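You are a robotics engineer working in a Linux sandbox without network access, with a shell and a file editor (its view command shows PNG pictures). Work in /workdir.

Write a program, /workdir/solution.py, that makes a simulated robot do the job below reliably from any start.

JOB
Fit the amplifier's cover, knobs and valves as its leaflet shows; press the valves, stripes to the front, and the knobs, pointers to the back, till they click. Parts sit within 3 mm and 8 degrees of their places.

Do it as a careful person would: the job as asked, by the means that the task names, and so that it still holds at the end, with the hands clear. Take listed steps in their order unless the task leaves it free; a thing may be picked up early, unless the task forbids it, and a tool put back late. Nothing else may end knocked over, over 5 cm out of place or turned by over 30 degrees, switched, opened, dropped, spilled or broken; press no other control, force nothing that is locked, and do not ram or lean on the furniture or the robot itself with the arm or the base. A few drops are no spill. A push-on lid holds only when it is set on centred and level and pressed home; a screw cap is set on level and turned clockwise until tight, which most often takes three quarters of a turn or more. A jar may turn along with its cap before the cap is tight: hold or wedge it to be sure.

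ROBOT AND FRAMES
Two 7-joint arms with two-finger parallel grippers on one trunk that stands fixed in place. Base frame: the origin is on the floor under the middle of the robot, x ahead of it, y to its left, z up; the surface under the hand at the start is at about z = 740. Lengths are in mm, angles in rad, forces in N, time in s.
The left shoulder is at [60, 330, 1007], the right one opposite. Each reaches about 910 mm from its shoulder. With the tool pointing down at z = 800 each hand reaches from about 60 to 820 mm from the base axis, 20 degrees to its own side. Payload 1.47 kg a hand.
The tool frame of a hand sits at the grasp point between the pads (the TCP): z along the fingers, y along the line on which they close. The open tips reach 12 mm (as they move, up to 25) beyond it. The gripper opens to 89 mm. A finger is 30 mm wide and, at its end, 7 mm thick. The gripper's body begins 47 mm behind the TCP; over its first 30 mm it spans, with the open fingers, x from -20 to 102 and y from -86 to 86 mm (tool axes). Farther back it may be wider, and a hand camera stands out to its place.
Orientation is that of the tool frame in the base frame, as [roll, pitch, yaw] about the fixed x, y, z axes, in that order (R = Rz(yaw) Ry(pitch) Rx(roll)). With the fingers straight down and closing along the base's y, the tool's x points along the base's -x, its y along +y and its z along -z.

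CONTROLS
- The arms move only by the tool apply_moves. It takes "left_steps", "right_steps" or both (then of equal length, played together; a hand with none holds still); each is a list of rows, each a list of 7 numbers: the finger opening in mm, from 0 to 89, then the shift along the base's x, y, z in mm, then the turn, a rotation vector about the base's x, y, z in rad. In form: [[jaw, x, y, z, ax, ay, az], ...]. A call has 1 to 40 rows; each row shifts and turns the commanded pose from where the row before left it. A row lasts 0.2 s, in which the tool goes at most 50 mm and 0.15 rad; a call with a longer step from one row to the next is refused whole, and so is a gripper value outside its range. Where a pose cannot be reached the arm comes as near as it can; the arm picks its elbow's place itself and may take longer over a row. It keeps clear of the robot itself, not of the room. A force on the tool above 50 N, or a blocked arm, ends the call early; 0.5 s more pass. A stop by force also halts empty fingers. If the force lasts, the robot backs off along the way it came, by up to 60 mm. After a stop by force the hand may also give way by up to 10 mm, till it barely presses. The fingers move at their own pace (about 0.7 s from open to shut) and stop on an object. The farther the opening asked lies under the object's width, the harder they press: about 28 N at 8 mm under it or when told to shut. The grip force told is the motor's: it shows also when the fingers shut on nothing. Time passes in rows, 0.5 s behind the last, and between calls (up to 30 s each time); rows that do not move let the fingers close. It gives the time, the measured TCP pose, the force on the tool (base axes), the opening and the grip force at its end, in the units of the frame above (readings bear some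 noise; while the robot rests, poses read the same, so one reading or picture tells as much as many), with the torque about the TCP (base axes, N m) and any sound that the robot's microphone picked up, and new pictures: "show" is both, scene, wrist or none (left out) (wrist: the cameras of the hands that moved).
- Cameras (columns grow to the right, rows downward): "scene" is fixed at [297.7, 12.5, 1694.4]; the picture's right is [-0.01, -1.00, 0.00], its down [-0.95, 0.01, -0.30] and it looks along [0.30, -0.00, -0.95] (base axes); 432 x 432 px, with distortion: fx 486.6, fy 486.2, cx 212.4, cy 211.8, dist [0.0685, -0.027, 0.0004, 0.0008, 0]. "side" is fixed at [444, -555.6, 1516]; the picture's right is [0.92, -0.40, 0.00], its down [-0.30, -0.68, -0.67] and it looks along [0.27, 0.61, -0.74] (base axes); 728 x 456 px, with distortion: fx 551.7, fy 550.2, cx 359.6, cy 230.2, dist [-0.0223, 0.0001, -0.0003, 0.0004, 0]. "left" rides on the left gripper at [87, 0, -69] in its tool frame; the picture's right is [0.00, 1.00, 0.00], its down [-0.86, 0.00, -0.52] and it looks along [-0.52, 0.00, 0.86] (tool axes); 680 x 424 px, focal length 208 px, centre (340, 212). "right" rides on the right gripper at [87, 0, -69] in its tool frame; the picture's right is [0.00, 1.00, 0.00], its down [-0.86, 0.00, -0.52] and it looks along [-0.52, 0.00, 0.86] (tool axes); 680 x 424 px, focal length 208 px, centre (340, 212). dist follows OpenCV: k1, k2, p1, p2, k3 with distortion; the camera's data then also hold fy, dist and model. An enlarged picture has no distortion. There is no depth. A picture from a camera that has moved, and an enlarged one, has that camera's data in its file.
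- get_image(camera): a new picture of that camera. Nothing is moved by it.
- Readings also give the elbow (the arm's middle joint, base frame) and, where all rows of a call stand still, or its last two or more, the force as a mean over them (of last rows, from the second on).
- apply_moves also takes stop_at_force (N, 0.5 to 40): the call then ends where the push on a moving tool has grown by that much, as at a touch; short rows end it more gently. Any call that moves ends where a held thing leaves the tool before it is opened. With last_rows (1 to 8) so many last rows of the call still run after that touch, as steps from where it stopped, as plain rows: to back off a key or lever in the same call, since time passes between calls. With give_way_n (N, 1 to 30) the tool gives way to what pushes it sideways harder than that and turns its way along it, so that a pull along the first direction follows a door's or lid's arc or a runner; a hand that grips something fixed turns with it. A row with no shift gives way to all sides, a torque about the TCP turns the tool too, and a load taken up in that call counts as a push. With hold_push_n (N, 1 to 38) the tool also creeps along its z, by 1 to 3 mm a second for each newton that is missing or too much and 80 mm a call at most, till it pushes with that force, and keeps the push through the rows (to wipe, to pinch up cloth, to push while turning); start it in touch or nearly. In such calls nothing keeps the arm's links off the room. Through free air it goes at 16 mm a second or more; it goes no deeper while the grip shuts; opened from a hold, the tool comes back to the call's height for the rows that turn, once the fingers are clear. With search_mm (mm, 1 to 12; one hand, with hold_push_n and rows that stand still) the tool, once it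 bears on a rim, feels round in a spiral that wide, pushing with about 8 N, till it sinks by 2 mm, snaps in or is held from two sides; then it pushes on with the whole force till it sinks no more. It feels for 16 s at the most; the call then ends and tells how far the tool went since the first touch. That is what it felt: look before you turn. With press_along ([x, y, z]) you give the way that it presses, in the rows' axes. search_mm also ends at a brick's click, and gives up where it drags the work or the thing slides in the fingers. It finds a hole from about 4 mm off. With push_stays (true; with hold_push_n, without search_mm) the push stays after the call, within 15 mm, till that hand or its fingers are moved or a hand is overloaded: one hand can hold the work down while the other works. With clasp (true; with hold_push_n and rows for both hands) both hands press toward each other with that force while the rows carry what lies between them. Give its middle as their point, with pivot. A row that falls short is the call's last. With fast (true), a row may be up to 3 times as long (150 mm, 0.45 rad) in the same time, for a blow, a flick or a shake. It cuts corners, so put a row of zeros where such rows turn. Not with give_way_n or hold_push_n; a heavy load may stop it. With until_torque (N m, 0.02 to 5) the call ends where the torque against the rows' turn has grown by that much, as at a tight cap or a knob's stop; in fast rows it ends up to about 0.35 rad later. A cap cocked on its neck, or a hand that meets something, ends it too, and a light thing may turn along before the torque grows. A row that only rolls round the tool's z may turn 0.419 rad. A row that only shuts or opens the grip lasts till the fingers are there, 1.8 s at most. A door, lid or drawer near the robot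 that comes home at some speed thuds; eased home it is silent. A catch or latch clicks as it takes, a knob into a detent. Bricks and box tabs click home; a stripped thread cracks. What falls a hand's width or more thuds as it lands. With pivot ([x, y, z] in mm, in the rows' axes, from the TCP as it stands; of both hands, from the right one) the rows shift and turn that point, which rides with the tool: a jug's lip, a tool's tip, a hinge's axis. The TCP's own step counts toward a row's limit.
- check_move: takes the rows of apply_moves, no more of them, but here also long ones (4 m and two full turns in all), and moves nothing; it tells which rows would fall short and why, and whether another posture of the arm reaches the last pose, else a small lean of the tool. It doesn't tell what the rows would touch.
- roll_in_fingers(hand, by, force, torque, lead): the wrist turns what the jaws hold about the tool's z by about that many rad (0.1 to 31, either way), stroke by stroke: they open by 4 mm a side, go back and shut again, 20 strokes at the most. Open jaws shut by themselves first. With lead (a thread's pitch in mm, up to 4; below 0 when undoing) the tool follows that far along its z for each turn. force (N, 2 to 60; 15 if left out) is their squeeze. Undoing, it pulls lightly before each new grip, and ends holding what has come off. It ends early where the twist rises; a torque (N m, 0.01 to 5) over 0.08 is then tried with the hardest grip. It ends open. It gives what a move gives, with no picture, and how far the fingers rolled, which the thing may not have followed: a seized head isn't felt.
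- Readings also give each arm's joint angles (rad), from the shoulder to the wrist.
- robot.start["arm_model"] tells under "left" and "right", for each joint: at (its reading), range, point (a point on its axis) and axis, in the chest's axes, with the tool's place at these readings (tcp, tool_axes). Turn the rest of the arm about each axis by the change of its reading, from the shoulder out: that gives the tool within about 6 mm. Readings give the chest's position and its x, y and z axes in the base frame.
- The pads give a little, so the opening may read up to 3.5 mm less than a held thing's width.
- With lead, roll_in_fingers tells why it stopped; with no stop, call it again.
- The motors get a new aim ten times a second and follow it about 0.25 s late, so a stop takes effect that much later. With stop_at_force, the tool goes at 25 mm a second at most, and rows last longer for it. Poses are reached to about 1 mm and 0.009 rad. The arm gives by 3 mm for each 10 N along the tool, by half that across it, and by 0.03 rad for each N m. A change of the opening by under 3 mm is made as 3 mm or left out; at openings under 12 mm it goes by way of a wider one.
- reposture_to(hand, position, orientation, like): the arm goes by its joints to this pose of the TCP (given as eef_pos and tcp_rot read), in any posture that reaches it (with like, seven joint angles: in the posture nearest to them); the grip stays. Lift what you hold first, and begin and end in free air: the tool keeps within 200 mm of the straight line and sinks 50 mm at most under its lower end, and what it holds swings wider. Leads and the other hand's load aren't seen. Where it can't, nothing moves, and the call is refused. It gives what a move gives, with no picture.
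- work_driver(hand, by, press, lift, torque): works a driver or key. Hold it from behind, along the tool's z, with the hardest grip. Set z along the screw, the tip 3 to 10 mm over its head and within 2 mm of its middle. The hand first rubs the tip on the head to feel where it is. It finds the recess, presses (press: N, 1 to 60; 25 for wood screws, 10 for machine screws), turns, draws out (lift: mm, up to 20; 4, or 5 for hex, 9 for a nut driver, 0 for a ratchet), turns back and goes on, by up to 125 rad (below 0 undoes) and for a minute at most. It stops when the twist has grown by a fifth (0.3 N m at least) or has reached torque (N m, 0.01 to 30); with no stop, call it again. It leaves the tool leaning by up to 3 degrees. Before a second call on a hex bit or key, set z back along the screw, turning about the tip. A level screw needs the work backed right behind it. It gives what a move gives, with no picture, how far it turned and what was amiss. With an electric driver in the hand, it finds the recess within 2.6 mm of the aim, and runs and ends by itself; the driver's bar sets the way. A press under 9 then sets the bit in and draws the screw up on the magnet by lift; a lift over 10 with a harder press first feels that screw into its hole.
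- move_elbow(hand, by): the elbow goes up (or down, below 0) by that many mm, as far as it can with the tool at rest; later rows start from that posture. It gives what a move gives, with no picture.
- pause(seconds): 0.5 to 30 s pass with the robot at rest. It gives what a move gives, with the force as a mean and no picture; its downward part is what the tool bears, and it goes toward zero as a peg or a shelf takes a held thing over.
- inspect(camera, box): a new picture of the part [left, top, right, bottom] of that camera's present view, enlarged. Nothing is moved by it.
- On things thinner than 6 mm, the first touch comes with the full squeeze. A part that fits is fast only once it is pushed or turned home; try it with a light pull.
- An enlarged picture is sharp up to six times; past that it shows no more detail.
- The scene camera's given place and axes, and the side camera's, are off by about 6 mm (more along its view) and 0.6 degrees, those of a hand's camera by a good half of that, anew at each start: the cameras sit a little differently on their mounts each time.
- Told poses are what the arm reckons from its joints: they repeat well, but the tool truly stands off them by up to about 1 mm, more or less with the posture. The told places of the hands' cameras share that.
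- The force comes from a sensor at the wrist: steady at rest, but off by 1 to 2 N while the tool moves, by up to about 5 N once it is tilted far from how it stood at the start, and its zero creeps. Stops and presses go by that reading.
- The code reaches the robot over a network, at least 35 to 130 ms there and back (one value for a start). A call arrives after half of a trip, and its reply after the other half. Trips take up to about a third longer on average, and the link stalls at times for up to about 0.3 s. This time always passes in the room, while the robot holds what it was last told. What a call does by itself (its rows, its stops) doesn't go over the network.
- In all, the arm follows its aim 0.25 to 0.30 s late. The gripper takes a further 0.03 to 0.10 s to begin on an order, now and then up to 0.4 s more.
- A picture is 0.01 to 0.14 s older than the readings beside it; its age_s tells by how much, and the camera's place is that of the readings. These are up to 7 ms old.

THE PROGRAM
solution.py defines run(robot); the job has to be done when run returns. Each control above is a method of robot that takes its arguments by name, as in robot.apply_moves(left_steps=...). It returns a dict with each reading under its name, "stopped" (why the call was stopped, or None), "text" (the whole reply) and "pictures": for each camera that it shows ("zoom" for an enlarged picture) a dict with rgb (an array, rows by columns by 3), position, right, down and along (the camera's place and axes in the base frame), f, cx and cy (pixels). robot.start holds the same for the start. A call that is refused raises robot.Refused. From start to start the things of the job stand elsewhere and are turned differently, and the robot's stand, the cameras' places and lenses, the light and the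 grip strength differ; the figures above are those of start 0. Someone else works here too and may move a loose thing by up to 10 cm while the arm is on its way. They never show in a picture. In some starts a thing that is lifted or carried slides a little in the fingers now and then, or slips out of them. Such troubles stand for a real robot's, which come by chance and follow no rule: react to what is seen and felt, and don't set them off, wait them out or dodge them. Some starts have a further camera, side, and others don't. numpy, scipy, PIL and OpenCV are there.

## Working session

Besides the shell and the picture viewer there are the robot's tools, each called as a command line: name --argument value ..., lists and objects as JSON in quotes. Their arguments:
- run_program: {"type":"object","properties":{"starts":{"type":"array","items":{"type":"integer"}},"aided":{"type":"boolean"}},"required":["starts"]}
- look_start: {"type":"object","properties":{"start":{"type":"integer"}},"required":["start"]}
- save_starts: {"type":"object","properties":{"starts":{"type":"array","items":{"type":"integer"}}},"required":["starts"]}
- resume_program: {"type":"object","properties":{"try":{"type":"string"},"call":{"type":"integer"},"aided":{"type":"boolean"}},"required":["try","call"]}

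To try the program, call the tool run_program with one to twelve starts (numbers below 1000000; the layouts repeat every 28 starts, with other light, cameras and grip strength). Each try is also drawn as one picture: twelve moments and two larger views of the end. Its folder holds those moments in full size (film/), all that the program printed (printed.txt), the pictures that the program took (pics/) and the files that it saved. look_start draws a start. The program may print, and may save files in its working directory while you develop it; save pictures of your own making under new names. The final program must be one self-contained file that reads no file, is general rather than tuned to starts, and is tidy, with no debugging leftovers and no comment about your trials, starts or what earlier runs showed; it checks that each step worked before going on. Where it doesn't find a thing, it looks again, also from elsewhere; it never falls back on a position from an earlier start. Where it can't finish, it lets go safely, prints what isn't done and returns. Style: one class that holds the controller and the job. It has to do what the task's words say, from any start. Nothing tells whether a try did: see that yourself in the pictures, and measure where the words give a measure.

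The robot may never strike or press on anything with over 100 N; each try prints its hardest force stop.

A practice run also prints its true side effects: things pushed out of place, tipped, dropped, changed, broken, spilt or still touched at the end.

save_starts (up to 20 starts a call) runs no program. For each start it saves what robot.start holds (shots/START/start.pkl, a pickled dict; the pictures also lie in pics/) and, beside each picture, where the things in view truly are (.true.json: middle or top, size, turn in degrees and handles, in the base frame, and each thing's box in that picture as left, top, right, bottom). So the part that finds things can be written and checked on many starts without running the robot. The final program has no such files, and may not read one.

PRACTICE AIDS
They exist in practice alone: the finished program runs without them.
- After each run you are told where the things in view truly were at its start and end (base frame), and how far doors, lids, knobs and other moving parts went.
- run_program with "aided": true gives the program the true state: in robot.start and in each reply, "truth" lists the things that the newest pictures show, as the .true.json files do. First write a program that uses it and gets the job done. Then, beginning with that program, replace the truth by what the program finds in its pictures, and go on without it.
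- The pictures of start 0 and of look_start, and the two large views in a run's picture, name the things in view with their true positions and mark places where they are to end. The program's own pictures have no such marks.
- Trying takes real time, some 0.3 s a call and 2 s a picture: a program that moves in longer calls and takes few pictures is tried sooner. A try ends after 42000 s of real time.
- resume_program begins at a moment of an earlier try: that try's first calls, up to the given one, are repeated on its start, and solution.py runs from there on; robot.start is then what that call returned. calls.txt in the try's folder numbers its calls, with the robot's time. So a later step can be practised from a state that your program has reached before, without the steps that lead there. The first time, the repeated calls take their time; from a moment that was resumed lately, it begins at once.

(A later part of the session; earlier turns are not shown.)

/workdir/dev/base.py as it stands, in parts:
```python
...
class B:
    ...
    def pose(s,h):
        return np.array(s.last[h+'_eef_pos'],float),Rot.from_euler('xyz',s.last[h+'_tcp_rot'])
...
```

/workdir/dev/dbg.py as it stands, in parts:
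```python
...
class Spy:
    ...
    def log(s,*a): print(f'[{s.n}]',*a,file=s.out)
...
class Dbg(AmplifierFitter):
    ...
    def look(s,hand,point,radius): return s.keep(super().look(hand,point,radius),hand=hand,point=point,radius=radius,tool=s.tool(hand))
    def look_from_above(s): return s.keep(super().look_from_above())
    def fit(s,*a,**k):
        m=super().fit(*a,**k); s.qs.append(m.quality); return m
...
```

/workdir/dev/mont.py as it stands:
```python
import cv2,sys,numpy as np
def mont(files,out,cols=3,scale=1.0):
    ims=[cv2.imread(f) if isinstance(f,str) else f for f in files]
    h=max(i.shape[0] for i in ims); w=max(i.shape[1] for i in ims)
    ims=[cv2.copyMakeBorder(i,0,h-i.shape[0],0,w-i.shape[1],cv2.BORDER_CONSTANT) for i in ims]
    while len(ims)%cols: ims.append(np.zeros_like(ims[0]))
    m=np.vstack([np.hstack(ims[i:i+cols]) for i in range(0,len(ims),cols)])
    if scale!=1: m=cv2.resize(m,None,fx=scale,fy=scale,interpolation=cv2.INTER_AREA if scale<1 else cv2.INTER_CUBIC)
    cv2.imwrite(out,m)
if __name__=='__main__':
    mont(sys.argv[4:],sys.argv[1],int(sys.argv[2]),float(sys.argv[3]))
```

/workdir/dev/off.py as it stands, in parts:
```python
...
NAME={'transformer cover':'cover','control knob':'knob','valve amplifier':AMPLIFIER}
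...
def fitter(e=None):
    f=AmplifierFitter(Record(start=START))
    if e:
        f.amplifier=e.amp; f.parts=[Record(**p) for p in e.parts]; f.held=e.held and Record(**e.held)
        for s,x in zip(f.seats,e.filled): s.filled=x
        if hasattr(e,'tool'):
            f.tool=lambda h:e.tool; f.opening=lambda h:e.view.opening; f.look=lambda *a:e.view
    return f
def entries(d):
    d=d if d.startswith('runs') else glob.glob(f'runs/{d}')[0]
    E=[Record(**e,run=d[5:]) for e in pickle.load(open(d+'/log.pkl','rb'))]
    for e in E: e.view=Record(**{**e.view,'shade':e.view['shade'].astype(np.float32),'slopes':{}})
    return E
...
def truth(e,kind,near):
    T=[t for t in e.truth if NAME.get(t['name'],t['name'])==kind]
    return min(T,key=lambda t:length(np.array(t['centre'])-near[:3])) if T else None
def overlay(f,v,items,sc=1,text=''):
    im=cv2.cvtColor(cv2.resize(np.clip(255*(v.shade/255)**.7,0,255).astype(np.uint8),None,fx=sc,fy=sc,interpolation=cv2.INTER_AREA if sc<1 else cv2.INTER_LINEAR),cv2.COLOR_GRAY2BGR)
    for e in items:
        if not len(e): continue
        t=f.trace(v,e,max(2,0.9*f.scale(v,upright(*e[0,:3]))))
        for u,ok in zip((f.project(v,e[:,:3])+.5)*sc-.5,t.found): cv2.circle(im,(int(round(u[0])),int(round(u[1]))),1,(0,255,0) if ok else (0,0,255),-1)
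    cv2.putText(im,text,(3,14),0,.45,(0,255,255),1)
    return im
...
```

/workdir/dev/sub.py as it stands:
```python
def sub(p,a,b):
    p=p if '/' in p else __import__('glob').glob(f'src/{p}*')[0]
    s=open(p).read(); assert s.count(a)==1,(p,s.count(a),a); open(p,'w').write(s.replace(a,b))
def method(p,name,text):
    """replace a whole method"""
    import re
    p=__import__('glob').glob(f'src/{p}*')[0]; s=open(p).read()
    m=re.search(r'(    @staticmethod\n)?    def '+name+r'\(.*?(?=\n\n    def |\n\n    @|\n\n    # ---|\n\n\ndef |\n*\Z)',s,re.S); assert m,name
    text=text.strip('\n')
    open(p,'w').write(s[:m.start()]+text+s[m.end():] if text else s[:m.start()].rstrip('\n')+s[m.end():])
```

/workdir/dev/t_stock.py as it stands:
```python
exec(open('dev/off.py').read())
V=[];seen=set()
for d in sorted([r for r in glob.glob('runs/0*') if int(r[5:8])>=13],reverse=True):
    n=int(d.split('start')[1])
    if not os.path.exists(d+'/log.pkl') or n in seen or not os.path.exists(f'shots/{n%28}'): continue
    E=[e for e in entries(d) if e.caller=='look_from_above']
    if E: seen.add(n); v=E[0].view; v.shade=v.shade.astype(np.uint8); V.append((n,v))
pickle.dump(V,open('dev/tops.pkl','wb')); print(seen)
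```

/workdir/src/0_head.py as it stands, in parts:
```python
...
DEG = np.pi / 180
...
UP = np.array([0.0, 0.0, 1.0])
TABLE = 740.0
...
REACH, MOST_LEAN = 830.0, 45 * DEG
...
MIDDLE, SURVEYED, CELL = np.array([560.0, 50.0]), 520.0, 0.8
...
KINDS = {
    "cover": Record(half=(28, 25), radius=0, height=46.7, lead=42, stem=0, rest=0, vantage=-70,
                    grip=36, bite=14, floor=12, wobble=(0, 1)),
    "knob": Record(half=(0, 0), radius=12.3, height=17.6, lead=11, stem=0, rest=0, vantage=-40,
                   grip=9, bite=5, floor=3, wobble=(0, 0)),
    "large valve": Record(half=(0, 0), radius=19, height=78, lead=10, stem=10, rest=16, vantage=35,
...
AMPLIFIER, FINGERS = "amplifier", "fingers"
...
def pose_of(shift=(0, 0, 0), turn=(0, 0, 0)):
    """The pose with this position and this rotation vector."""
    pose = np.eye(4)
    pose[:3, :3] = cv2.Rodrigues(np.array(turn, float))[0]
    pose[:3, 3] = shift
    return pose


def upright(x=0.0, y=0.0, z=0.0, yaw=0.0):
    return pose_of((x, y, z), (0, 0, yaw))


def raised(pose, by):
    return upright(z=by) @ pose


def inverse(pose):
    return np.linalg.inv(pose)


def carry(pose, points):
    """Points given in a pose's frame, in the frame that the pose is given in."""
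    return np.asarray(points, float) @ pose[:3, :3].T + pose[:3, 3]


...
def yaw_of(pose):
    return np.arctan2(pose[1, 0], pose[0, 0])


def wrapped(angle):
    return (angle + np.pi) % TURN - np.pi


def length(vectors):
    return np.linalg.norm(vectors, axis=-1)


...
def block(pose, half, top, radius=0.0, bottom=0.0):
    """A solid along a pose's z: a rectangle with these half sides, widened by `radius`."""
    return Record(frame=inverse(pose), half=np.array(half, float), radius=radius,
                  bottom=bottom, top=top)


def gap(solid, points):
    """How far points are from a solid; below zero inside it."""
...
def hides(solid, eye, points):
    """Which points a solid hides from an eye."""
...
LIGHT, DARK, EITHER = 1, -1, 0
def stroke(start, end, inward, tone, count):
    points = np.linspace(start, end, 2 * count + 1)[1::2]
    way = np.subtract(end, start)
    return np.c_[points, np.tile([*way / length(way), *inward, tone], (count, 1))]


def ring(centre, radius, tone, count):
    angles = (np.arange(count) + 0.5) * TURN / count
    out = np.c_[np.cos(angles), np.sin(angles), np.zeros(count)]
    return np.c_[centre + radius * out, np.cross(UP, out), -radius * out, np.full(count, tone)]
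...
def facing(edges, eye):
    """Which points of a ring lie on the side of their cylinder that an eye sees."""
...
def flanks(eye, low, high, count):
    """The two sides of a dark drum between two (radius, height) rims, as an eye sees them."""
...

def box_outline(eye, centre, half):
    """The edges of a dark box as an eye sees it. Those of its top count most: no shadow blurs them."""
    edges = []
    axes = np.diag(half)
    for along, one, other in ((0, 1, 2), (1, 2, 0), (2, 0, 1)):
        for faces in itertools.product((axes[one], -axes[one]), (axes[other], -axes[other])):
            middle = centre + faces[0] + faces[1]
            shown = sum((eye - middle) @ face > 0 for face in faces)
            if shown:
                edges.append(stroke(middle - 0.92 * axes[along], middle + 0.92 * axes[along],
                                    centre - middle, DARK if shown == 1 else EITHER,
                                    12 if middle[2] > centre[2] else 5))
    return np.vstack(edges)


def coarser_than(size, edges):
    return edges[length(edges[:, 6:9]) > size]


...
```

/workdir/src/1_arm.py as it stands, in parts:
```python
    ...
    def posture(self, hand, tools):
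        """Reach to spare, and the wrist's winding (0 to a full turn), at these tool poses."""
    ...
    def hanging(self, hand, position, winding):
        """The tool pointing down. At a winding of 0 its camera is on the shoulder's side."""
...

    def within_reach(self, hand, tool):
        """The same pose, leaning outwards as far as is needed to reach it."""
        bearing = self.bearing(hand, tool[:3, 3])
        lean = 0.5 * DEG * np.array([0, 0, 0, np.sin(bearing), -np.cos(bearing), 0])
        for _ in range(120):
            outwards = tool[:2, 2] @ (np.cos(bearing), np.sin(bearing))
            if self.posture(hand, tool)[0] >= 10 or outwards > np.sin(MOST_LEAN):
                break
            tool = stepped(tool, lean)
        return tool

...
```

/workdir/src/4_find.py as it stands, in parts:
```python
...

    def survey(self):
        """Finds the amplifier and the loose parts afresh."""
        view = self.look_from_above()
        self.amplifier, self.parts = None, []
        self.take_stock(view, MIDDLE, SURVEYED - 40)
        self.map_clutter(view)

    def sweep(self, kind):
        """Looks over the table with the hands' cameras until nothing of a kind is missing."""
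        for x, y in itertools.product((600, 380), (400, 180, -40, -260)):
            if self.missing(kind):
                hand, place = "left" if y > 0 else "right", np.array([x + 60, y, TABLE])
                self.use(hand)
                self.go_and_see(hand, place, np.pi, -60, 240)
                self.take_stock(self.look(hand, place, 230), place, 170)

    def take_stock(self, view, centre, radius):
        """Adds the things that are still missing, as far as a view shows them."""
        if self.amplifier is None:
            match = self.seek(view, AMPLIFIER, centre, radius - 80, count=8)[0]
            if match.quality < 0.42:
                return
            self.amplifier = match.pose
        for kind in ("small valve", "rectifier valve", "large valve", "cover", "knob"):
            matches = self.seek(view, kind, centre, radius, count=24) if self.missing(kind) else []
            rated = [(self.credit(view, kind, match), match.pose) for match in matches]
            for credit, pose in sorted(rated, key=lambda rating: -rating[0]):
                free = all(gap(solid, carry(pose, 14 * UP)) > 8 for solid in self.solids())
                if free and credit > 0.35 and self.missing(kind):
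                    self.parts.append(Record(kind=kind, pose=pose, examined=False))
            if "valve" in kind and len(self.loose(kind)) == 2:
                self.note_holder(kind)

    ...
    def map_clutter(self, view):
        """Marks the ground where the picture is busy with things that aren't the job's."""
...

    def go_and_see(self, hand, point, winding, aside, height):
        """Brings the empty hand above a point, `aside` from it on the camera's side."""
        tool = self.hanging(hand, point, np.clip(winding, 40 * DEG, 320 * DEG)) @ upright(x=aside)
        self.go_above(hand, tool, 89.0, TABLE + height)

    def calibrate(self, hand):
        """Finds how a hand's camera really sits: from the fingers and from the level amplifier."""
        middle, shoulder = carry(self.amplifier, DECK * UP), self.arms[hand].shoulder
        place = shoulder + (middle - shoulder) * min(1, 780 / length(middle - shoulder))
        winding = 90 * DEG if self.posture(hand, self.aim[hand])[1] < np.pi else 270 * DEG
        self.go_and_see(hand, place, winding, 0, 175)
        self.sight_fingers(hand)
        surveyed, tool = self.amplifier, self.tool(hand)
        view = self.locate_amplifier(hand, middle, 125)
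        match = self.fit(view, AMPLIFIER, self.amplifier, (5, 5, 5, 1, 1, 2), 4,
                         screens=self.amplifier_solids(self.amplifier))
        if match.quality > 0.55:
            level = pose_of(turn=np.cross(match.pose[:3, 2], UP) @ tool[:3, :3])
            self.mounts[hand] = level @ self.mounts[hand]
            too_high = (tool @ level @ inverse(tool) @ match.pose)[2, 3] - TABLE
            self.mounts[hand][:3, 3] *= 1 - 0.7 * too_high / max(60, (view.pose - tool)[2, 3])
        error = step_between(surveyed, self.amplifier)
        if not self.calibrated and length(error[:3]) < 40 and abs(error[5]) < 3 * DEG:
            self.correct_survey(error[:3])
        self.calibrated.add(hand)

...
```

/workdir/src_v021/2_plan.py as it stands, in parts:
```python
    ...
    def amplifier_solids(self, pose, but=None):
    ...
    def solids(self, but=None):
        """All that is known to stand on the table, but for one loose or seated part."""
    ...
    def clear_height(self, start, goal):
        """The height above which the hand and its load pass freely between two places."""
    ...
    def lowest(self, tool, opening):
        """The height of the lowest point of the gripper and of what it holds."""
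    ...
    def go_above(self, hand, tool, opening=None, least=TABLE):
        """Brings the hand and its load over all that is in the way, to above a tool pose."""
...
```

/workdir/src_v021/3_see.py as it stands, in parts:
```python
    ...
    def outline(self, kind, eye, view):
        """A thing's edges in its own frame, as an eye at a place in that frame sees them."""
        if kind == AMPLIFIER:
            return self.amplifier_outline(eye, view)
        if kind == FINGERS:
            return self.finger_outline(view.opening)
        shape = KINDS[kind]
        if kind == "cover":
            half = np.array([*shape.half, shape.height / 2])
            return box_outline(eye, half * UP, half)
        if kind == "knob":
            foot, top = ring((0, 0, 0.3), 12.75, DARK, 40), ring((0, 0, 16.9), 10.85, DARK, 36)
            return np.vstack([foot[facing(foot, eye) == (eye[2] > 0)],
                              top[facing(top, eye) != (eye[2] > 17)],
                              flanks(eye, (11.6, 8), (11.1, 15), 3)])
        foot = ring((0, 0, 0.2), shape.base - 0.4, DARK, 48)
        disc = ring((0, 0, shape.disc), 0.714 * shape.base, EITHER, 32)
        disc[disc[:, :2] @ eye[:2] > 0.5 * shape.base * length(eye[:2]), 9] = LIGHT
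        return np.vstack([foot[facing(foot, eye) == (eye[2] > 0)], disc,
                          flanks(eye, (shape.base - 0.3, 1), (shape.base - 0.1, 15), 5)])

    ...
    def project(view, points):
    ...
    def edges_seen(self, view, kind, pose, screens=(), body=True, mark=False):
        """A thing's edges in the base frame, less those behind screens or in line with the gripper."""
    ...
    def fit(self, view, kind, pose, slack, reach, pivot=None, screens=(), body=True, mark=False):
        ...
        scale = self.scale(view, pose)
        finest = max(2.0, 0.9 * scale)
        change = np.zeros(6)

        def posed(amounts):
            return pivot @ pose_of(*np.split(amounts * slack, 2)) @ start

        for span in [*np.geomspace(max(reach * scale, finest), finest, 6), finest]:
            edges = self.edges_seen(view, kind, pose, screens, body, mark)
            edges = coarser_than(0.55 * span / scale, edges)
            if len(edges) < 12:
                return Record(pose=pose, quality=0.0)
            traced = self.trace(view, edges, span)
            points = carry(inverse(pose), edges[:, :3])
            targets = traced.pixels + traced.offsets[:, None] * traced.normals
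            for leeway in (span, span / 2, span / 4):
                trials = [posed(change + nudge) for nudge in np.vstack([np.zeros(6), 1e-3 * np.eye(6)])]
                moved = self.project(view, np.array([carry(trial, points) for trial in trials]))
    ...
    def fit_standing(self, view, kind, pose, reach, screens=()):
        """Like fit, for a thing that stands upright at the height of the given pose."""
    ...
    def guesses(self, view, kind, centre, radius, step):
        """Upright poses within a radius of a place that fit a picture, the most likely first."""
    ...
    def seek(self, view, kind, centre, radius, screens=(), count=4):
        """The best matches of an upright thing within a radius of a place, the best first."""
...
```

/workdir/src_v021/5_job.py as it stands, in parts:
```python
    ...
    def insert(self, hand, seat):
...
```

```bash
cd /workdir && python3 dev/t_spot.py 021 024 2>&1 | grep -i cover | cut -c1-170; cp -r src src_v024 && python3 - <<'E'
import sys; sys.path.insert(0,'dev')
from sub import *
s=open('src/0_head.py').read()
a=s.index('def box_outline'); b=s.index('def coarser_than')
s=s[:a]+'''def box_outline(eye, half):
    """The edges of a standing dark box as an eye sees it.

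    From afar those of its top count most, as no shadow blurs them. From near by, the rounded
    rim between its top and a side shows as several lines and is left out.
    """
    centre, axes, near, edges = half * UP, np.diag(half), length(eye) < 300, []
    for along, one, other in ((0, 1, 2), (1, 2, 0), (2, 0, 1)):
        for faces in itertools.product((axes[one], -axes[one]), (axes[other], -axes[other])):
            middle = centre + faces[0] + faces[1]
            shown, top = sum((eye - middle) @ face > 0 for face in faces), middle[2] > centre[2]
            if shown == 1 or (shown == 2 and not (near and top)):
                edges.append(stroke(middle - 0.92 * axes[along], middle + 0.92 * axes[along],
                                    centre - middle, DARK if shown == 1 else EITHER,
                                    12 if near or top else 5))
    return np.vstack(edges)


'''+s[b:]
open('src/0_head.py','w').write(s)
sub('0','height=46.7','height=46')
sub('0','wobble=(0, 1))','wobble=(0, 0.5))')
sub('3','''            half = np.array([*shape.half, shape.height / 2])
            return box_outline(eye, half * UP, half)''','''            return box_outline(eye, np.array([*shape.half, shape.height / 2]))''')
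E
echo; python3 dev/t_spot.py 021 024 2>&1 | cut -c1-170
```

```text
cover 45 q [0.32 0.51 0.86] err [0.68 7.68] yaw [ 0.31  0.6  89.68] false 0.6 t 0.9
('cover', '024_start16', 30) [0.54 0.42 0.26 0.   0.   0.46]
('cover', '024_start18', 29) [  0.46   3.81 -89.68   0.     0.     0.46]
('cover', '024_start21', 30) [0.32 7.68 0.26 0.   0.   0.32]
('cover', '024_start21', 57) [0.43 1.01 0.26 0.   0.   0.32]
('cover', '024_start21', 73) [0.43 1.   0.21 0.   0.   0.22]
('cover', '024_start26', 30) [ 0.49  1.28 -0.02  0.    0.    0.38]
('cover', '024_start27', 30) [0.86 2.19 0.33 0.   0.   0.5 ]

cover 45 q [0.29 0.46 0.94] err [0.9  8.28] yaw [ 0.32  0.67 89.93] false 0.6 t 0.7
knob 76 q [0.58 0.72 0.82] err [0.62 2.15] yaw [0.25 0.66 0.93] false 0.03 t 0.4
large valve 98 q [0.65 0.84 0.91] err [0.72 2.05] yaw [0.29 0.48 0.75] false 0.08 t 0.3
small valve 99 q [0.71 0.85 0.94] err [0.61 1.72] yaw [0.39 0.93 1.56] false 0.04 t 0.3
rectifier valve 43 q [0.76 0.83 0.9 ] err [0.75 2.02] yaw [0.31 1.23 2.46] false 0.01 t 0.3
('cover', '021_start11', 29) [ 0.65  8.28 -0.32  0.    0.    0.6 ]
('large valve', '021_start13', 210) [  0.92   1.99  -0.31 -12.29   0.53   0.  ]
('large valve', '021_start13', 213) [ 0.92  1.71   nan 78.3   0.    0.  ]
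('large valve', '021_start13', 217) [  0.91   1.96  -0.12 -12.98   0.55   0.  ]
('large valve', '021_start13', 272) [  0.84   2.05    nan -59.64   0.     0.01]
('small valve', '021_start13', 346) [ 0.92  1.72  0.45 19.91  0.71  0.  ]
('rectifier valve', '021_start13', 429) [ 0.77  1.31  0.01 55.62  0.27  0.  ]
('small valve', '021_start14', 328) [  1.     1.03  -0.48 -46.86   0.22   0.  ]
('small valve', '021_start14', 339) [ 0.83  0.54  1.56 41.75  0.25  0.  ]
('rectifier valve', '021_start15', 418) [  0.76   1.03   0.66 -42.35   0.28   0.  ]
('cover', '021_start3', 30) [0.54 2.97 0.5  0.   0.   0.5 ]
('large valve', '021_start4', 285) [  0.9    0.16    nan -56.86   0.06   0.  ]
('rectifier valve', '021_start4', 444) [  0.89   0.87   1.6  -56.22   0.     0.  ]
('cover', '021_start9', 30) [  0.6    4.73 -89.47   0.     0.     0.6 ]
('rectifier valve', '021_start9', 443) [ 0.89  1.78 -0.12 -0.54  0.64  0.  ]
('cover', '024_start16', 30) [0.47 0.28 0.25 0.   0.   0.46]
('cover', '024_start18', 29) [0.51 2.66 0.56 0.   0.   0.38]
('cover', '024_start19', 29) [  0.49   4.21 -89.65   0.     0.     0.49]
('cover', '024_start20', 29) [ 0.54  4.24 89.93  0.    0.    0.54]
('cover', '024_start21', 30) [0.29 6.74 0.25 0.   0.   0.28]
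('cover', '024_start21', 57) [0.38 1.05 0.27 0.   0.   0.21]
('cover', '024_start21', 73) [0.38 1.09 0.22 0.   0.   0.26]
('cover', '024_start22', 30) [ 0.54  2.79 -0.45  0.    0.    0.52]
('cover', '024_start26', 30) [ 0.44  4.48 -0.23  0.    0.    0.39]
('cover', '024_start26', 52) [ 0.45  1.87 -0.16  0.    0.    0.31]
('cover', '024_start27', 30) [  0.51   6.82 -89.74   0.     0.     0.51]
('cover', '024_start27', 51) [0.62 1.85 0.47 0.   0.   0.33]
('knob', '024_start27', 101) [  0.81   2.15   0.46 -96.65   0.69   0.  ]
('rectifier valve', '024_start27', 451) [0.84 2.02 0.02 3.31 0.69 0.  ]
```

```bash
cd /workdir && python3 - <<'E'
import sys; sys.path.insert(0,'dev')
from sub import *
sub('0','def box_outline(eye, half):','def box_outline(eye, half, near):')
sub('0','centre, axes, near, edges = half * UP, np.diag(half), length(eye) < 300, []','centre, axes, edges = half * UP, np.diag(half), []')
sub('3','''            return box_outline(eye, np.array([*shape.half, shape.height / 2]))''','''            in_hand = self.held is not None and self.held.kind == kind
            return box_outline(eye, np.array([*shape.half, shape.height / 2]), in_hand)''')
# self-screens follow the amplifier; depth is free in proportion to the distance
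sub('3','''            edges = self.edges_seen(view, kind, pose, screens, body, mark)
''','''            own = self.amplifier_solids(pose) if kind == AMPLIFIER else []
            edges = self.edges_seen(view, kind, pose, [*screens, *own], body, mark)
''')
sub('3','''        if kind == AMPLIFIER:
            screens = [*screens, *self.amplifier_solids(pose)]
        slack = (8, 8, 1, 0, 0, 8) if kind in (AMPLIFIER, "cover") else (8, 8, 1, 0.4, 0.4, 0)
''','''        slack = {AMPLIFIER: (8, 8, length((view.pose - pose)[:3, 3]) / 180, 0, 0, 8),
                 "cover": (8, 8, 1, 0, 0, 8)}.get(kind, (8, 8, 1, 0.4, 0.4, 0))
''')
sub('4','''        match = self.fit(view, AMPLIFIER, self.amplifier, (5, 5, 5, 1, 1, 2), 4,
                         screens=self.amplifier_solids(self.amplifier))
''','''        match = self.fit(view, AMPLIFIER, self.amplifier, (5, 5, 5, 1, 1, 2), 4)
''')
method('4','survey','''
    def survey(self):
        """Finds the amplifier and the loose parts afresh."""
        view = self.look_from_above()
        self.amplifier, self.parts = None, []
        if self.find_amplifier(view, MIDDLE, SURVEYED - 120):
            # The amplifier's size in the picture tells how far from it the camera really is.
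            sized = self.fit(view, AMPLIFIER, self.amplifier, (8, 8, 15, 0, 0, 1), 5).pose
            shift = (self.amplifier - sized)[:3, 3]
            view.pose, self.scene_error = upright(*shift) @ view.pose, self.scene_error + shift
        self.take_stock(view, MIDDLE, SURVEYED - 40)
        self.map_clutter(view)
''')
sub('4','''                self.take_stock(self.look(hand, place, 230), place, 170)
''','''                view = self.look(hand, place, 230)
                self.find_amplifier(view, place, 120)
                self.take_stock(view, place, 170)

    def find_amplifier(self, view, centre, radius):
        if self.amplifier is None:
            match = self.seek(view, AMPLIFIER, centre, radius, count=8)[0]
            self.amplifier = match.pose if match.quality > 0.42 else None
        return self.amplifier is not None
''')
sub('4','''        """Adds the things that are still missing, as far as a view shows them."""
        if self.amplifier is None:
            match = self.seek(view, AMPLIFIER, centre, radius - 80, count=8)[0]
            if match.quality < 0.42:
                return
            self.amplifier = match.pose
''','''        """Adds the parts that are still missing, as far as a view shows them."""
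        if self.amplifier is None:
            return
''')
method('1','within_reach','''
    def within_reach(self, hand, tool, pivot=None):
        """The same pose, leaning outwards about the TCP or a pivot until the arm reaches it."""
        pivot = upright(*tool[:3, 3] if pivot is None else pivot)
        bearing = self.bearing(hand, tool[:3, 3])
        lean = pose_of(turn=0.5 * DEG * np.array([np.sin(bearing), -np.cos(bearing), 0]))
        for _ in range(120):
            outwards = tool[:2, 2] @ (np.cos(bearing), np.sin(bearing))
            if self.posture(hand, tool)[0] >= 10 or outwards > np.sin(MOST_LEAN):
                break
            tool = pivot @ lean @ inverse(pivot) @ tool
        return tool
''')
method('4','go_and_see','''
    def go_and_see(self, hand, point, winding, aside, height):
        """Brings the empty hand above a point, `aside` from it on the camera's side."""
        floor = max(TABLE + height, self.clear_height(point, point))
        tool = self.hanging(hand, point, np.clip(winding, 40 * DEG, 320 * DEG)) @ upright(x=aside)
        tool = self.within_reach(hand, raised(tool, floor - self.lowest(tool, 89.0)), point)
        self.go_above(hand, tool, 89.0, floor)
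''')
E
python3 dev/t_stock.py; ls dev; cat dev/t_stock2.py 2>/dev/null | head -40
```

```text
{0, 1, 2, 3, 4, 5, 6, 7, 8, 9, 10, 11, 12, 13, 14, 15, 16, 17, 18, 19, 20, 21, 22, 23, 24, 25, 26, 27}
ampviews.pkl
base.py
build.sh
cam.py
collect1.py
dbg.py
e1.py
geo1.py
geo2.py
geo3.py
geo4.py
geo5.py
lay.py
mont.py
off.py
plantest.py
resume.py
show.py
snap.py
sub.py
sum.py
t_c.py
t_cal.py
t_cal2.py
t_cal3.py
t_calz.py
t_cov.py
t_crop.py
t_gauge.py
t_k.py
t_k2.py
t_spot.py
t_stock.py
t_survey.py
t_survey2.py
tops.pkl
```

```bash
cd /workdir && cat > dev/t_top.py <<'E'
# re-runs survey on the first logged top view of runs: t_top.py 021 024
exec(open('dev/off.py').read())
for d in sorted(sum([glob.glob(f'runs/{a}*') for a in sys.argv[1:]],[])):
    if not os.path.exists(d+'/log.pkl'): continue
    e=[e for e in entries(d) if e.caller=='look_from_above'][0]
    f=fitter(); f.look_from_above=lambda:e.view; cr={}; aq=[]
    c0=f.credit
    def credit(v,k,m):
        c=c0(v,k,m); cr.setdefault(k,[]).append((c,m.pose)); return c
    f.credit=credit; f.survey()
    if f.amplifier is None: print(e.run,'NO AMP'); continue
    t=truth(e,AMPLIFIER,np.zeros(3)); off=f.amplifier[:2,3]-t['centre'][:2]
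    q=f.fit_standing(e.view,AMPLIFIER,f.amplifier,3).quality
    def err(k,p):
        t=truth(e,k,p[:3,3]); return length(p[:2,3]-off-t['centre'][:2]) if t else 99
    E=[err(p.kind,p.pose) for p in f.parts]
    low=min(c for p in f.parts for c,P in cr[p.kind] if P is p.pose)
    false=max((c,k) for k in cr for c,P in cr[k] if all(gap(s,carry(P,14*UP))>8 for s in f.solids()))
    print(e.run,f'q{q:.2f} dz {f.scene_error[2]:.0f} n{len(E)} maxerr {max(E):.1f} low {low:.2f} false {false[0]:.2f} {false[1]}',flush=True)
E
(python3 dev/t_top.py 024 > /tmp/a.txt 2>&1 &) ; timeout 560 python3 dev/t_top.py 021 019_start10 019_start6 019_start7 019_start8; cat /tmp/a.txt
```

```text
019_start10 q0.93 dz 6 n8 maxerr 1.2 low 0.58 false 0.51 rectifier valve
019_start6 q0.97 dz -13 n8 maxerr 1.2 low 0.64 false 0.39 rectifier valve
019_start7 q0.96 dz 4 n8 maxerr 2.4 low 0.39 false 0.47 small valve
019_start8 q0.95 dz 8 n8 maxerr 1.2 low 0.75 false 0.42 rectifier valve
021_start11 q0.99 dz 7 n8 maxerr 4.6 low 0.68 false 0.38 rectifier valve
021_start12 q0.98 dz -2 n8 maxerr 1.6 low 0.62 false 0.39 rectifier valve
021_start13 q0.98 dz 17 n8 maxerr 1.8 low 0.68 false 0.44 rectifier valve
021_start14 q0.96 dz 7 n8 maxerr 1.2 low 0.49 false 0.38 rectifier valve
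021_start15 q0.94 dz 9 n8 maxerr 1.1 low 0.66 false 0.34 small valve
021_start3 q0.97 dz -2 n8 maxerr 3.8 low 0.62 false 0.44 rectifier valve
021_start4 q0.99 dz 5 n8 maxerr 1.7 low 0.50 false 0.39 rectifier valve
021_start9 q0.95 dz 5 n8 maxerr 3.1 low 0.69 false 0.44 small valve
024_start16 q0.92 dz 1 n8 maxerr 2.0 low 0.62 false 0.39 rectifier valve
024_start17 q0.98 dz 6 n8 maxerr 1.1 low 0.68 false 0.35 rectifier valve
024_start18 q0.92 dz 4 n8 maxerr 1.1 low 0.65 false 0.44 cover
024_start19 q0.96 dz 3 n8 maxerr 3.1 low 0.70 false 0.52 rectifier valve
024_start20 q0.94 dz 5 n7 maxerr 2.4 low 0.64 false 0.38 rectifier valve
024_start21 q0.96 dz 7 n8 maxerr 2.5 low 0.51 false 0.44 rectifier valve
024_start22 q0.96 dz 5 n8 maxerr 2.2 low 0.55 false 0.38 rectifier valve
024_start23 q0.94 dz 21 n8 maxerr 1.6 low 0.73 false 0.42 small valve
024_start24 q0.96 dz 15 n8 maxerr 1.2 low 0.72 false 0.45 rectifier valve
024_start25 q0.95 dz -3 n7 maxerr 1.7 low 0.69 false 0.44 small valve
024_start26 q0.93 dz -3 n8 maxerr 3.7 low 0.66 false 0.36 rectifier valve
024_start27 q0.99 dz 14 n8 maxerr 1.9 low 0.54 false 0.45 rectifier valve
```

```bash
cd /workdir; head -14 runs/024_start20/log.txt | cut -c1-100; head -14 runs/024_start25/log.txt | cut -c1-100; python3 - <<'E'
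exec(open('dev/off.py').read())
ims=[]
for d in ('024_start20','024_start25','019_start7'):
    e=entries(d)[0]; f=fitter(); im=overlay(f,e.view,[],.5,d)
    for t in e.truth:
        if NAME.get(t['name'],t['name']) in KINDS: cv2.circle(im,tuple((f.project(e.view,np.array(t['centre']))/2).astype(int).tolist()),16,(0,0,255),1)
    ims.append(im)
mont(ims,'view/a.png',3)
E
```

```text
[15] survey err [-4.9 -0.9  0. ] yaw 0.8 tilt 0/0
     small valve err [-5.   1.9  0.5] yaw 47.0 tilt 0/0
     small valve err [-5.2  1.3  0.5] yaw 132.0 tilt 0/0
     rectifier valve err [-7.2 -0.3 -0. ] yaw 111.0 tilt 0/0
     large valve err [-7.7 -0.1  0. ] yaw 41.0 tilt 0/0
     large valve err [-6.8 -1.6  0. ] yaw 136.0 tilt 0/0
     cover err [-6.   1.5  0.4] yaw -179.2 tilt 0/0
     knob err [-4.1  1.6 -0.2] yaw 163.0 tilt 0/0
     knob err [-3.7  0.5 -0.2] yaw 39.0 tilt 0/0 q0.94 cpu50
[26] locate_amplifier err [-0.6  0.2  0. ] yaw 0.6 tilt 0/0 [523.38, -32.78] q0.96 
[26] calibrate right [ 94.1  -0.4 -74.2] scene [4.3 1.1 0. ] q0.96 
[29] spot right cover True err [-0.3 -0.   0.4] yaw 180.0 tilt 0/0 q0.81 
[33] spot right cover True err [-0.7  0.7  0.4] yaw -179.9 tilt 0/0 q0.86 
[39] grip   
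[15] survey err [-6.3  5.2  0. ] yaw -0.5 tilt 0/0
     small valve err [-7.3  4.6  0.5] yaw 30.0 tilt 0/0
     small valve err [-7.6  4.6  0.5] yaw 115.0 tilt 0/0
     rectifier valve err [-6.9  5.2  0. ] yaw 109.0 tilt 0/0
     large valve err [-6.2  5.8  0. ] yaw 39.0 tilt 0/0
     large valve err [-6.9  5.4  0. ] yaw 134.0 tilt 0/0
     cover err [-7.4  4.   0.3] yaw 0.1 tilt 0/0
     knob err [-7.5  4.6 -0.2] yaw 112.0 tilt 0/0 q0.95 cpu50
[27] locate_amplifier err [0.2 1.3 0. ] yaw -0.4 tilt 0/0 [600.18, 24.26] q0.98 
[27] calibrate right [ 83.   -1.  -65.6] scene [ 6.4 -3.9  0. ] q0.98 
[30] spot right cover True err [-0.2 -0.1  0.3] yaw 0.2 tilt 0/0 q0.57 
[34] spot right cover True err [-0.  -0.1  0.3] yaw -179.8 tilt 0/0 q1.00 
[37] grip   
[38] take right cover w50.0 f28.0 lean-21 side-90 wind315 t81  
```

View /workdir/view/a.png

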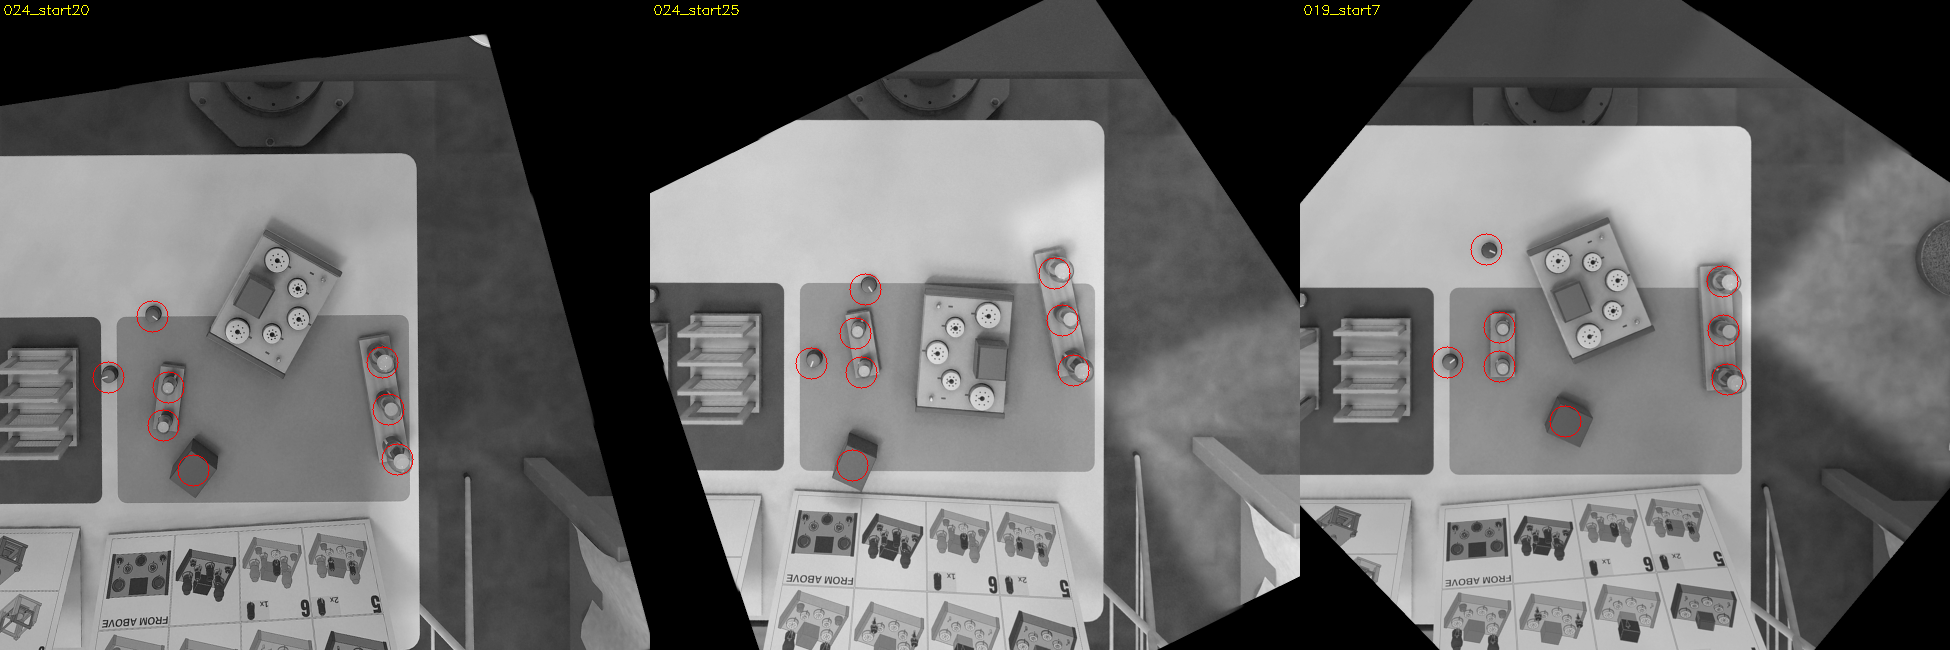

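```bash
cd /workdir && cat > /tmp/k.py <<'E'
exec(open('dev/off.py').read())
ims=[]
for d in ('024_start20','024_start25','019_start7','021_start14','021_start4'):
    e=entries(d)[0]; f=fitter(); v=e.view
    f.find_amplifier(v,np.array(truth(e,AMPLIFIER,np.zeros(3))['centre']),40)
    off=f.amplifier[:2,3]-truth(e,AMPLIFIER,np.zeros(3))['centre'][:2]
    for kind in ('knob','cover'):
      G=f.guesses(v,kind,MIDDLE,480,2.0) if kind=='knob' else []
      for t in e.truth:
        if NAME.get(t['name'])!=kind: continue
        c=t['centre'][:2]+off
        r=[i for i,g in enumerate(G) if length(g[:2,3]-c)<7]
        m=f.seek(v,kind,c,8)[0]
        m2=f.fit_standing(v,kind,G[r[0]],3) if r else m
        print(d,kind,'rank',r[:1],f'q{m.quality:.2f} cr{f.credit(v,kind,m):.2f}  from guess q{m2.quality:.2f} cr{f.credit(v,kind,m2):.2f}')
        if kind=='knob':
            px=f.project(v,m.pose[:3,3]).astype(int); w=Record(**{**vars(v),'slopes':{},'shade':v.shade[px[1]-30:px[1]+30,px[0]-30:px[0]+30].copy(),'centre':v.centre-px+30})
            ims.append(overlay(f,w,[f.edges_seen(w,kind,m.pose)],5,d))
mont(ims,'view/a.png',5)
E
python3 /tmp/k.py
```

```text
024_start20 knob rank [0] q0.69 cr0.87  from guess q0.69 cr0.87
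024_start20 knob rank [1] q0.69 cr0.87  from guess q0.69 cr0.87
024_start20 cover rank [] q0.71 cr0.71  from guess q0.71 cr0.71
024_start25 knob rank [2] q0.53 cr0.65  from guess q0.53 cr0.64
024_start25 knob rank [5] q0.43 cr0.60  from guess q0.36 cr0.10
024_start25 cover rank [] q0.68 cr0.68  from guess q0.68 cr0.68
019_start7 knob rank [0] q0.64 cr0.80  from guess q0.64 cr0.80
019_start7 knob rank [1] q0.45 cr0.38  from guess q0.41 cr0.40
019_start7 cover rank [] q0.58 cr0.58  from guess q0.58 cr0.58
021_start14 knob rank [1] q0.75 cr0.93  from guess q0.75 cr0.93
021_start14 knob rank [0] q0.89 cr1.07  from guess q0.89 cr1.07
021_start14 cover rank [] q0.44 cr0.44  from guess q0.44 cr0.44
021_start4 knob rank [0] q0.86 cr1.04  from guess q0.86 cr1.04
021_start4 knob rank [1] q0.80 cr0.98  from guess q0.80 cr0.98
021_start4 cover rank [] q0.99 cr0.99  from guess q0.99 cr0.99
```

View /workdir/view/a.png

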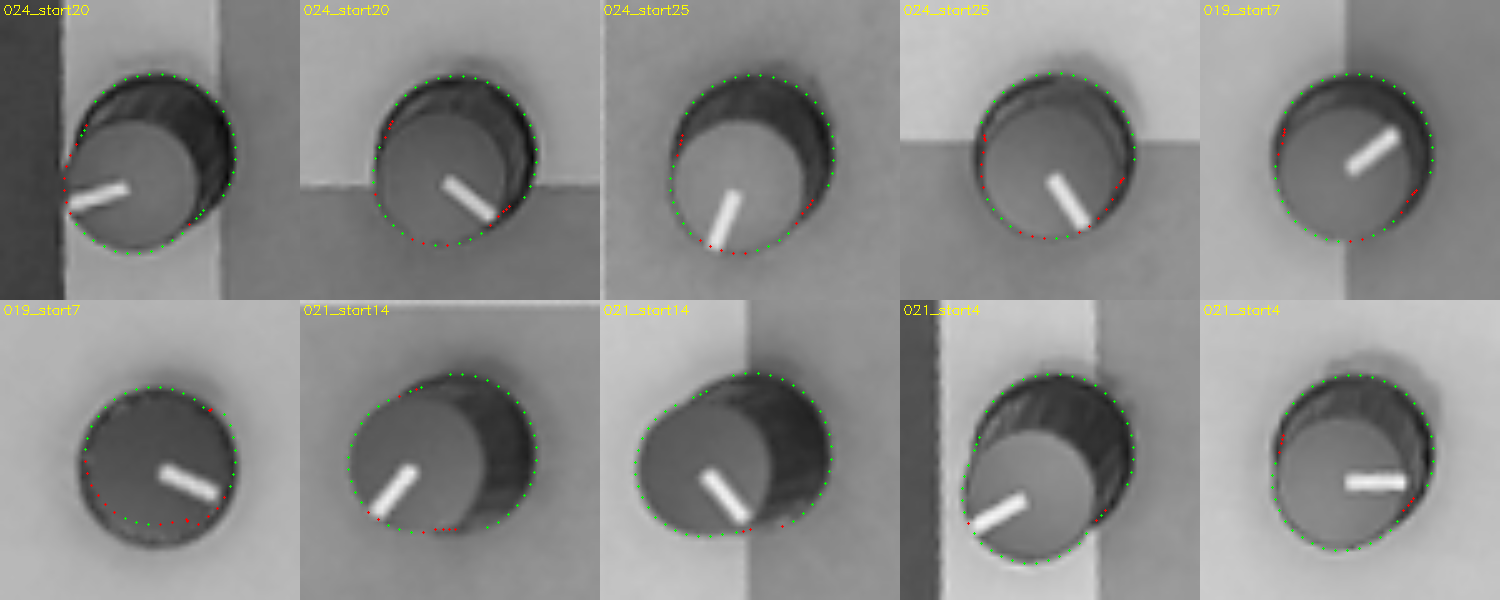

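```bash
cd /workdir && python3 - <<'E'
import sys; sys.path.insert(0,'dev')
from sub import *
sub('3','''            foot, top = ring((0, 0, 0.3), 12.75, DARK, 40), ring((0, 0, 16.9), 10.85, DARK, 36)
            return np.vstack([foot[facing(foot, eye) == (eye[2] > 0)],
                              top[facing(top, eye) != (eye[2] > 17)],
                              flanks(eye, (11.6, 8), (11.1, 15), 3)])
''','''            return knob_outline(eye)
''')
sub('0','def coarser_than','''def knob_outline(eye):
    """The silhouette of a knob, which is a drum on a wider skirt."""
    drum, skirt = block(np.eye(4), (0, 0), 16.9, 11.3), block(np.eye(4), (0, 0), 2, 12.75)
    foot, top = ring((0, 0, 1.8), 12.75, DARK, 40), ring((0, 0, 16.9), 10.85, DARK, 36)
    foot[facing(foot, eye), 2] = 0.3
    upper = np.vstack([top[facing(top, eye) != (eye[2] > 17)],
                       flanks(eye, (11.6, 8), (11.1, 15), 3)])
    return np.vstack([foot[~hides(drum, eye, foot[:, :3])],
                      upper[~hides(skirt, eye, 2 * upper[:, :3] - eye)]])


def coarser_than''')
E
sed -i "s/        if kind=='knob':$/        if kind=='cover':/; s/-30:px\[1\]+30,px\[0\]-30:px\[0\]+30/-75:px[1]+75,px[0]-75:px[0]+75/; s/px+30})/px+75})/; s/,5,d))/,2.4,d))/" /tmp/k.py; python3 /tmp/k.py; python3 dev/t_gauge.py 021 024 | grep "knob\|cover"| cut -c1-150; python3 dev/t_spot.py 021 024 2>&1 | grep knob | cut -c1-150; python3 /tmp/k.py >/dev/null
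python3 - <<'E'
exec(open('dev/off.py').read())
e=entries('024_start20')[0]; f=fitter(); f.look_from_above=lambda:e.view; f.survey(); print([p.kind for p in f.parts])
E
```

```text
024_start20 knob rank [0] q0.86 cr1.04  from guess q0.86 cr1.04
024_start20 knob rank [1] q0.88 cr1.05  from guess q0.90 cr1.08
024_start20 cover rank [] q0.71 cr0.71  from guess q0.71 cr0.71
024_start25 knob rank [0] q0.71 cr0.82  from guess q0.71 cr0.82
024_start25 knob rank [2] q0.71 cr0.88  from guess q0.68 cr0.85
024_start25 cover rank [] q0.68 cr0.68  from guess q0.68 cr0.68
019_start7 knob rank [1] q0.90 cr1.05  from guess q0.90 cr1.05
019_start7 knob rank [0] q1.00 cr1.18  from guess q1.00 cr1.18
019_start7 cover rank [] q0.58 cr0.58  from guess q0.58 cr0.58
021_start14 knob rank [1] q0.93 cr1.11  from guess q0.90 cr1.08
021_start14 knob rank [0] q0.95 cr1.13  from guess q0.95 cr1.13
021_start14 cover rank [] q0.44 cr0.44  from guess q0.44 cr0.44
021_start4 knob rank [0] q0.98 cr1.16  from guess q0.98 cr1.16
021_start4 knob rank [1] q1.00 cr1.18  from guess q1.00 cr1.18
021_start4 cover rank [] q0.99 cr0.99  from guess q0.99 cr0.99
024_start23 314 cover [-0.5  0.1 -1.8] yaw 0.1 tilt 1/3 q0.81 
cover 46 mean [-0.35  0.13 -0.63 -0.01 -0.19  0.87  0.15] sd [0.51 0.55 0.52 0.36 1.05 0.05 0.  ]
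knob 79 mean [-0.1   0.2   0.5   0.13  0.05  0.91  0.08] sd [0.49 0.48 0.39 0.53 0.35 0.04 0.  ]
knob 76 q [0.76 0.88 0.95] err [0.64 2.14] yaw [0.3  0.64 0.87] false 0.03 t 0.4
('knob', '024_start27', 101) [  1.     2.14   0.54 -96.65   0.69   0.  ]
['small valve', 'small valve', 'rectifier valve', 'large valve', 'large valve', 'cover', 'knob', 'knob']
```

View /workdir/view/a.png

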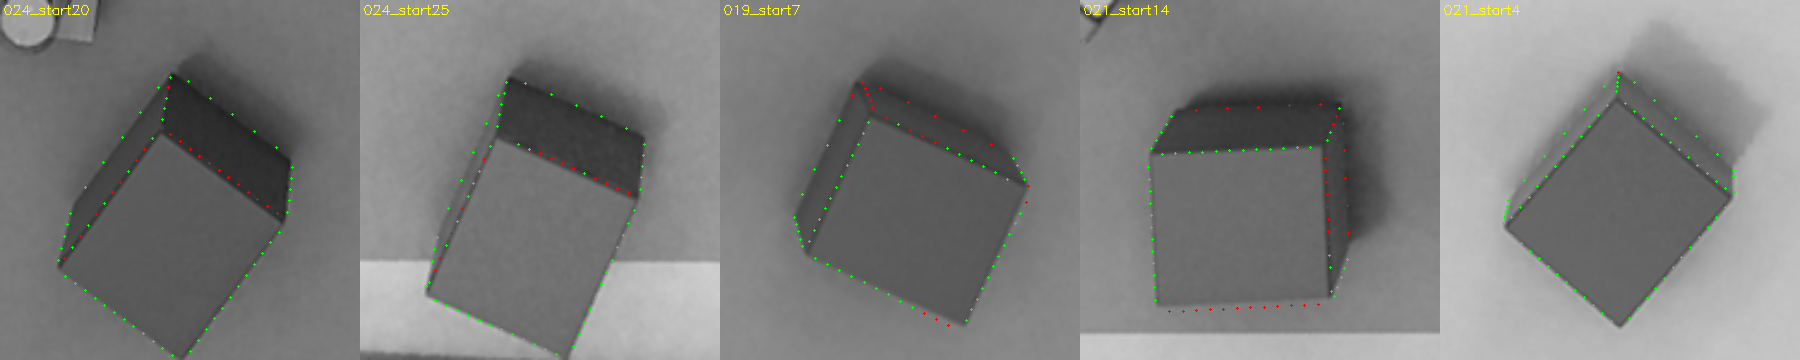

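```bash
cd /workdir; cat > /tmp/c.py <<'E'
exec(open('dev/off.py').read())
V=[];S=[]
for d in sorted(glob.glob('runs/021*')+glob.glob('runs/024*')):
    E=entries(d); e=E[0]; f=fitter(); v=e.view; t=truth(e,AMPLIFIER,np.zeros(3))
    f.find_amplifier(v,np.array(t['centre']),40)
    sized = f.fit(v, AMPLIFIER, f.amplifier, (8, 8, 15, 0, 0, 1), 5).pose; v.pose=upright(*(f.amplifier-sized)[:3,3])@v.pose
    c=truth(e,'cover',np.zeros(3)); p=upright(*c['centre'][:2]+f.amplifier[:2,3]-t['centre'][:2],TABLE,c['yaw']*DEG)
    px=f.project(v,p[:3,3]).astype(int); V.append((Record(**{**vars(v),'slopes':{},'shade':v.shade[px[1]-120:px[1]+120,px[0]-120:px[0]+120].copy(),'centre':v.centre-px+120}),p))
    for e in E:
        c=e.caller=='spot' and truth(e,'cover',e.point)
        if c and length(e.point[:2]-c['centre'][:2])<15: S.append((e.view,upright(*c['centre'][:2],TABLE,c['yaw']*DEG)))
b0=box_outline
for ins in (0,.4,.7,1,1.3):
    def box_outline(eye,half,near):
        e=b0(eye,half,near); top=e[:,2]>45; e[top,:2]+=ins*np.sign(e[top,6:8]); return e
    for name,L in (('top',V),('spot',S)):
        M=[(f.seek(v,'cover',p[:3,3],42 if name=='top' else 10)[0],p) for v,p in L]
        print(ins,name,np.percentile([m.quality for m,p in M],[0,10,50]),np.percentile([length((m.pose-p)[:2,3]) for m,p in M],[50,90,100]),sum(abs(wrapped(2*(yaw_of(m.pose)-yaw_of(p))))>1 for m,p in M))
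E
python3 /tmp/c.py
```

```text
0 top [0.55 0.64 0.72] [1.65 2.52 2.66] 0
0 spot [0.4  0.57 0.86] [0.65 1.37 4.47] 0
0.4 top [0.7  0.71 0.85] [1.62 2.49 2.99] 0
0.4 spot [0.33 0.5  0.79] [0.81 3.51 8.3 ] 1
0.7 top [0.68 0.71 0.82] [1.54 2.52 2.95] 0
0.7 spot [0.32 0.45 0.71] [1.16 4.27 8.62] 7
1 top [0.52 0.6  0.72] [1.51 2.36 2.87] 0
1 spot [0.32 0.42 0.67] [1.41 4.82 9.07] 13
1.3 top [0.47 0.49 0.58] [1.58 3.2  5.6 ] 3
1.3 spot [0.25 0.44 0.58] [2.28 4.88 9.14] 15
```

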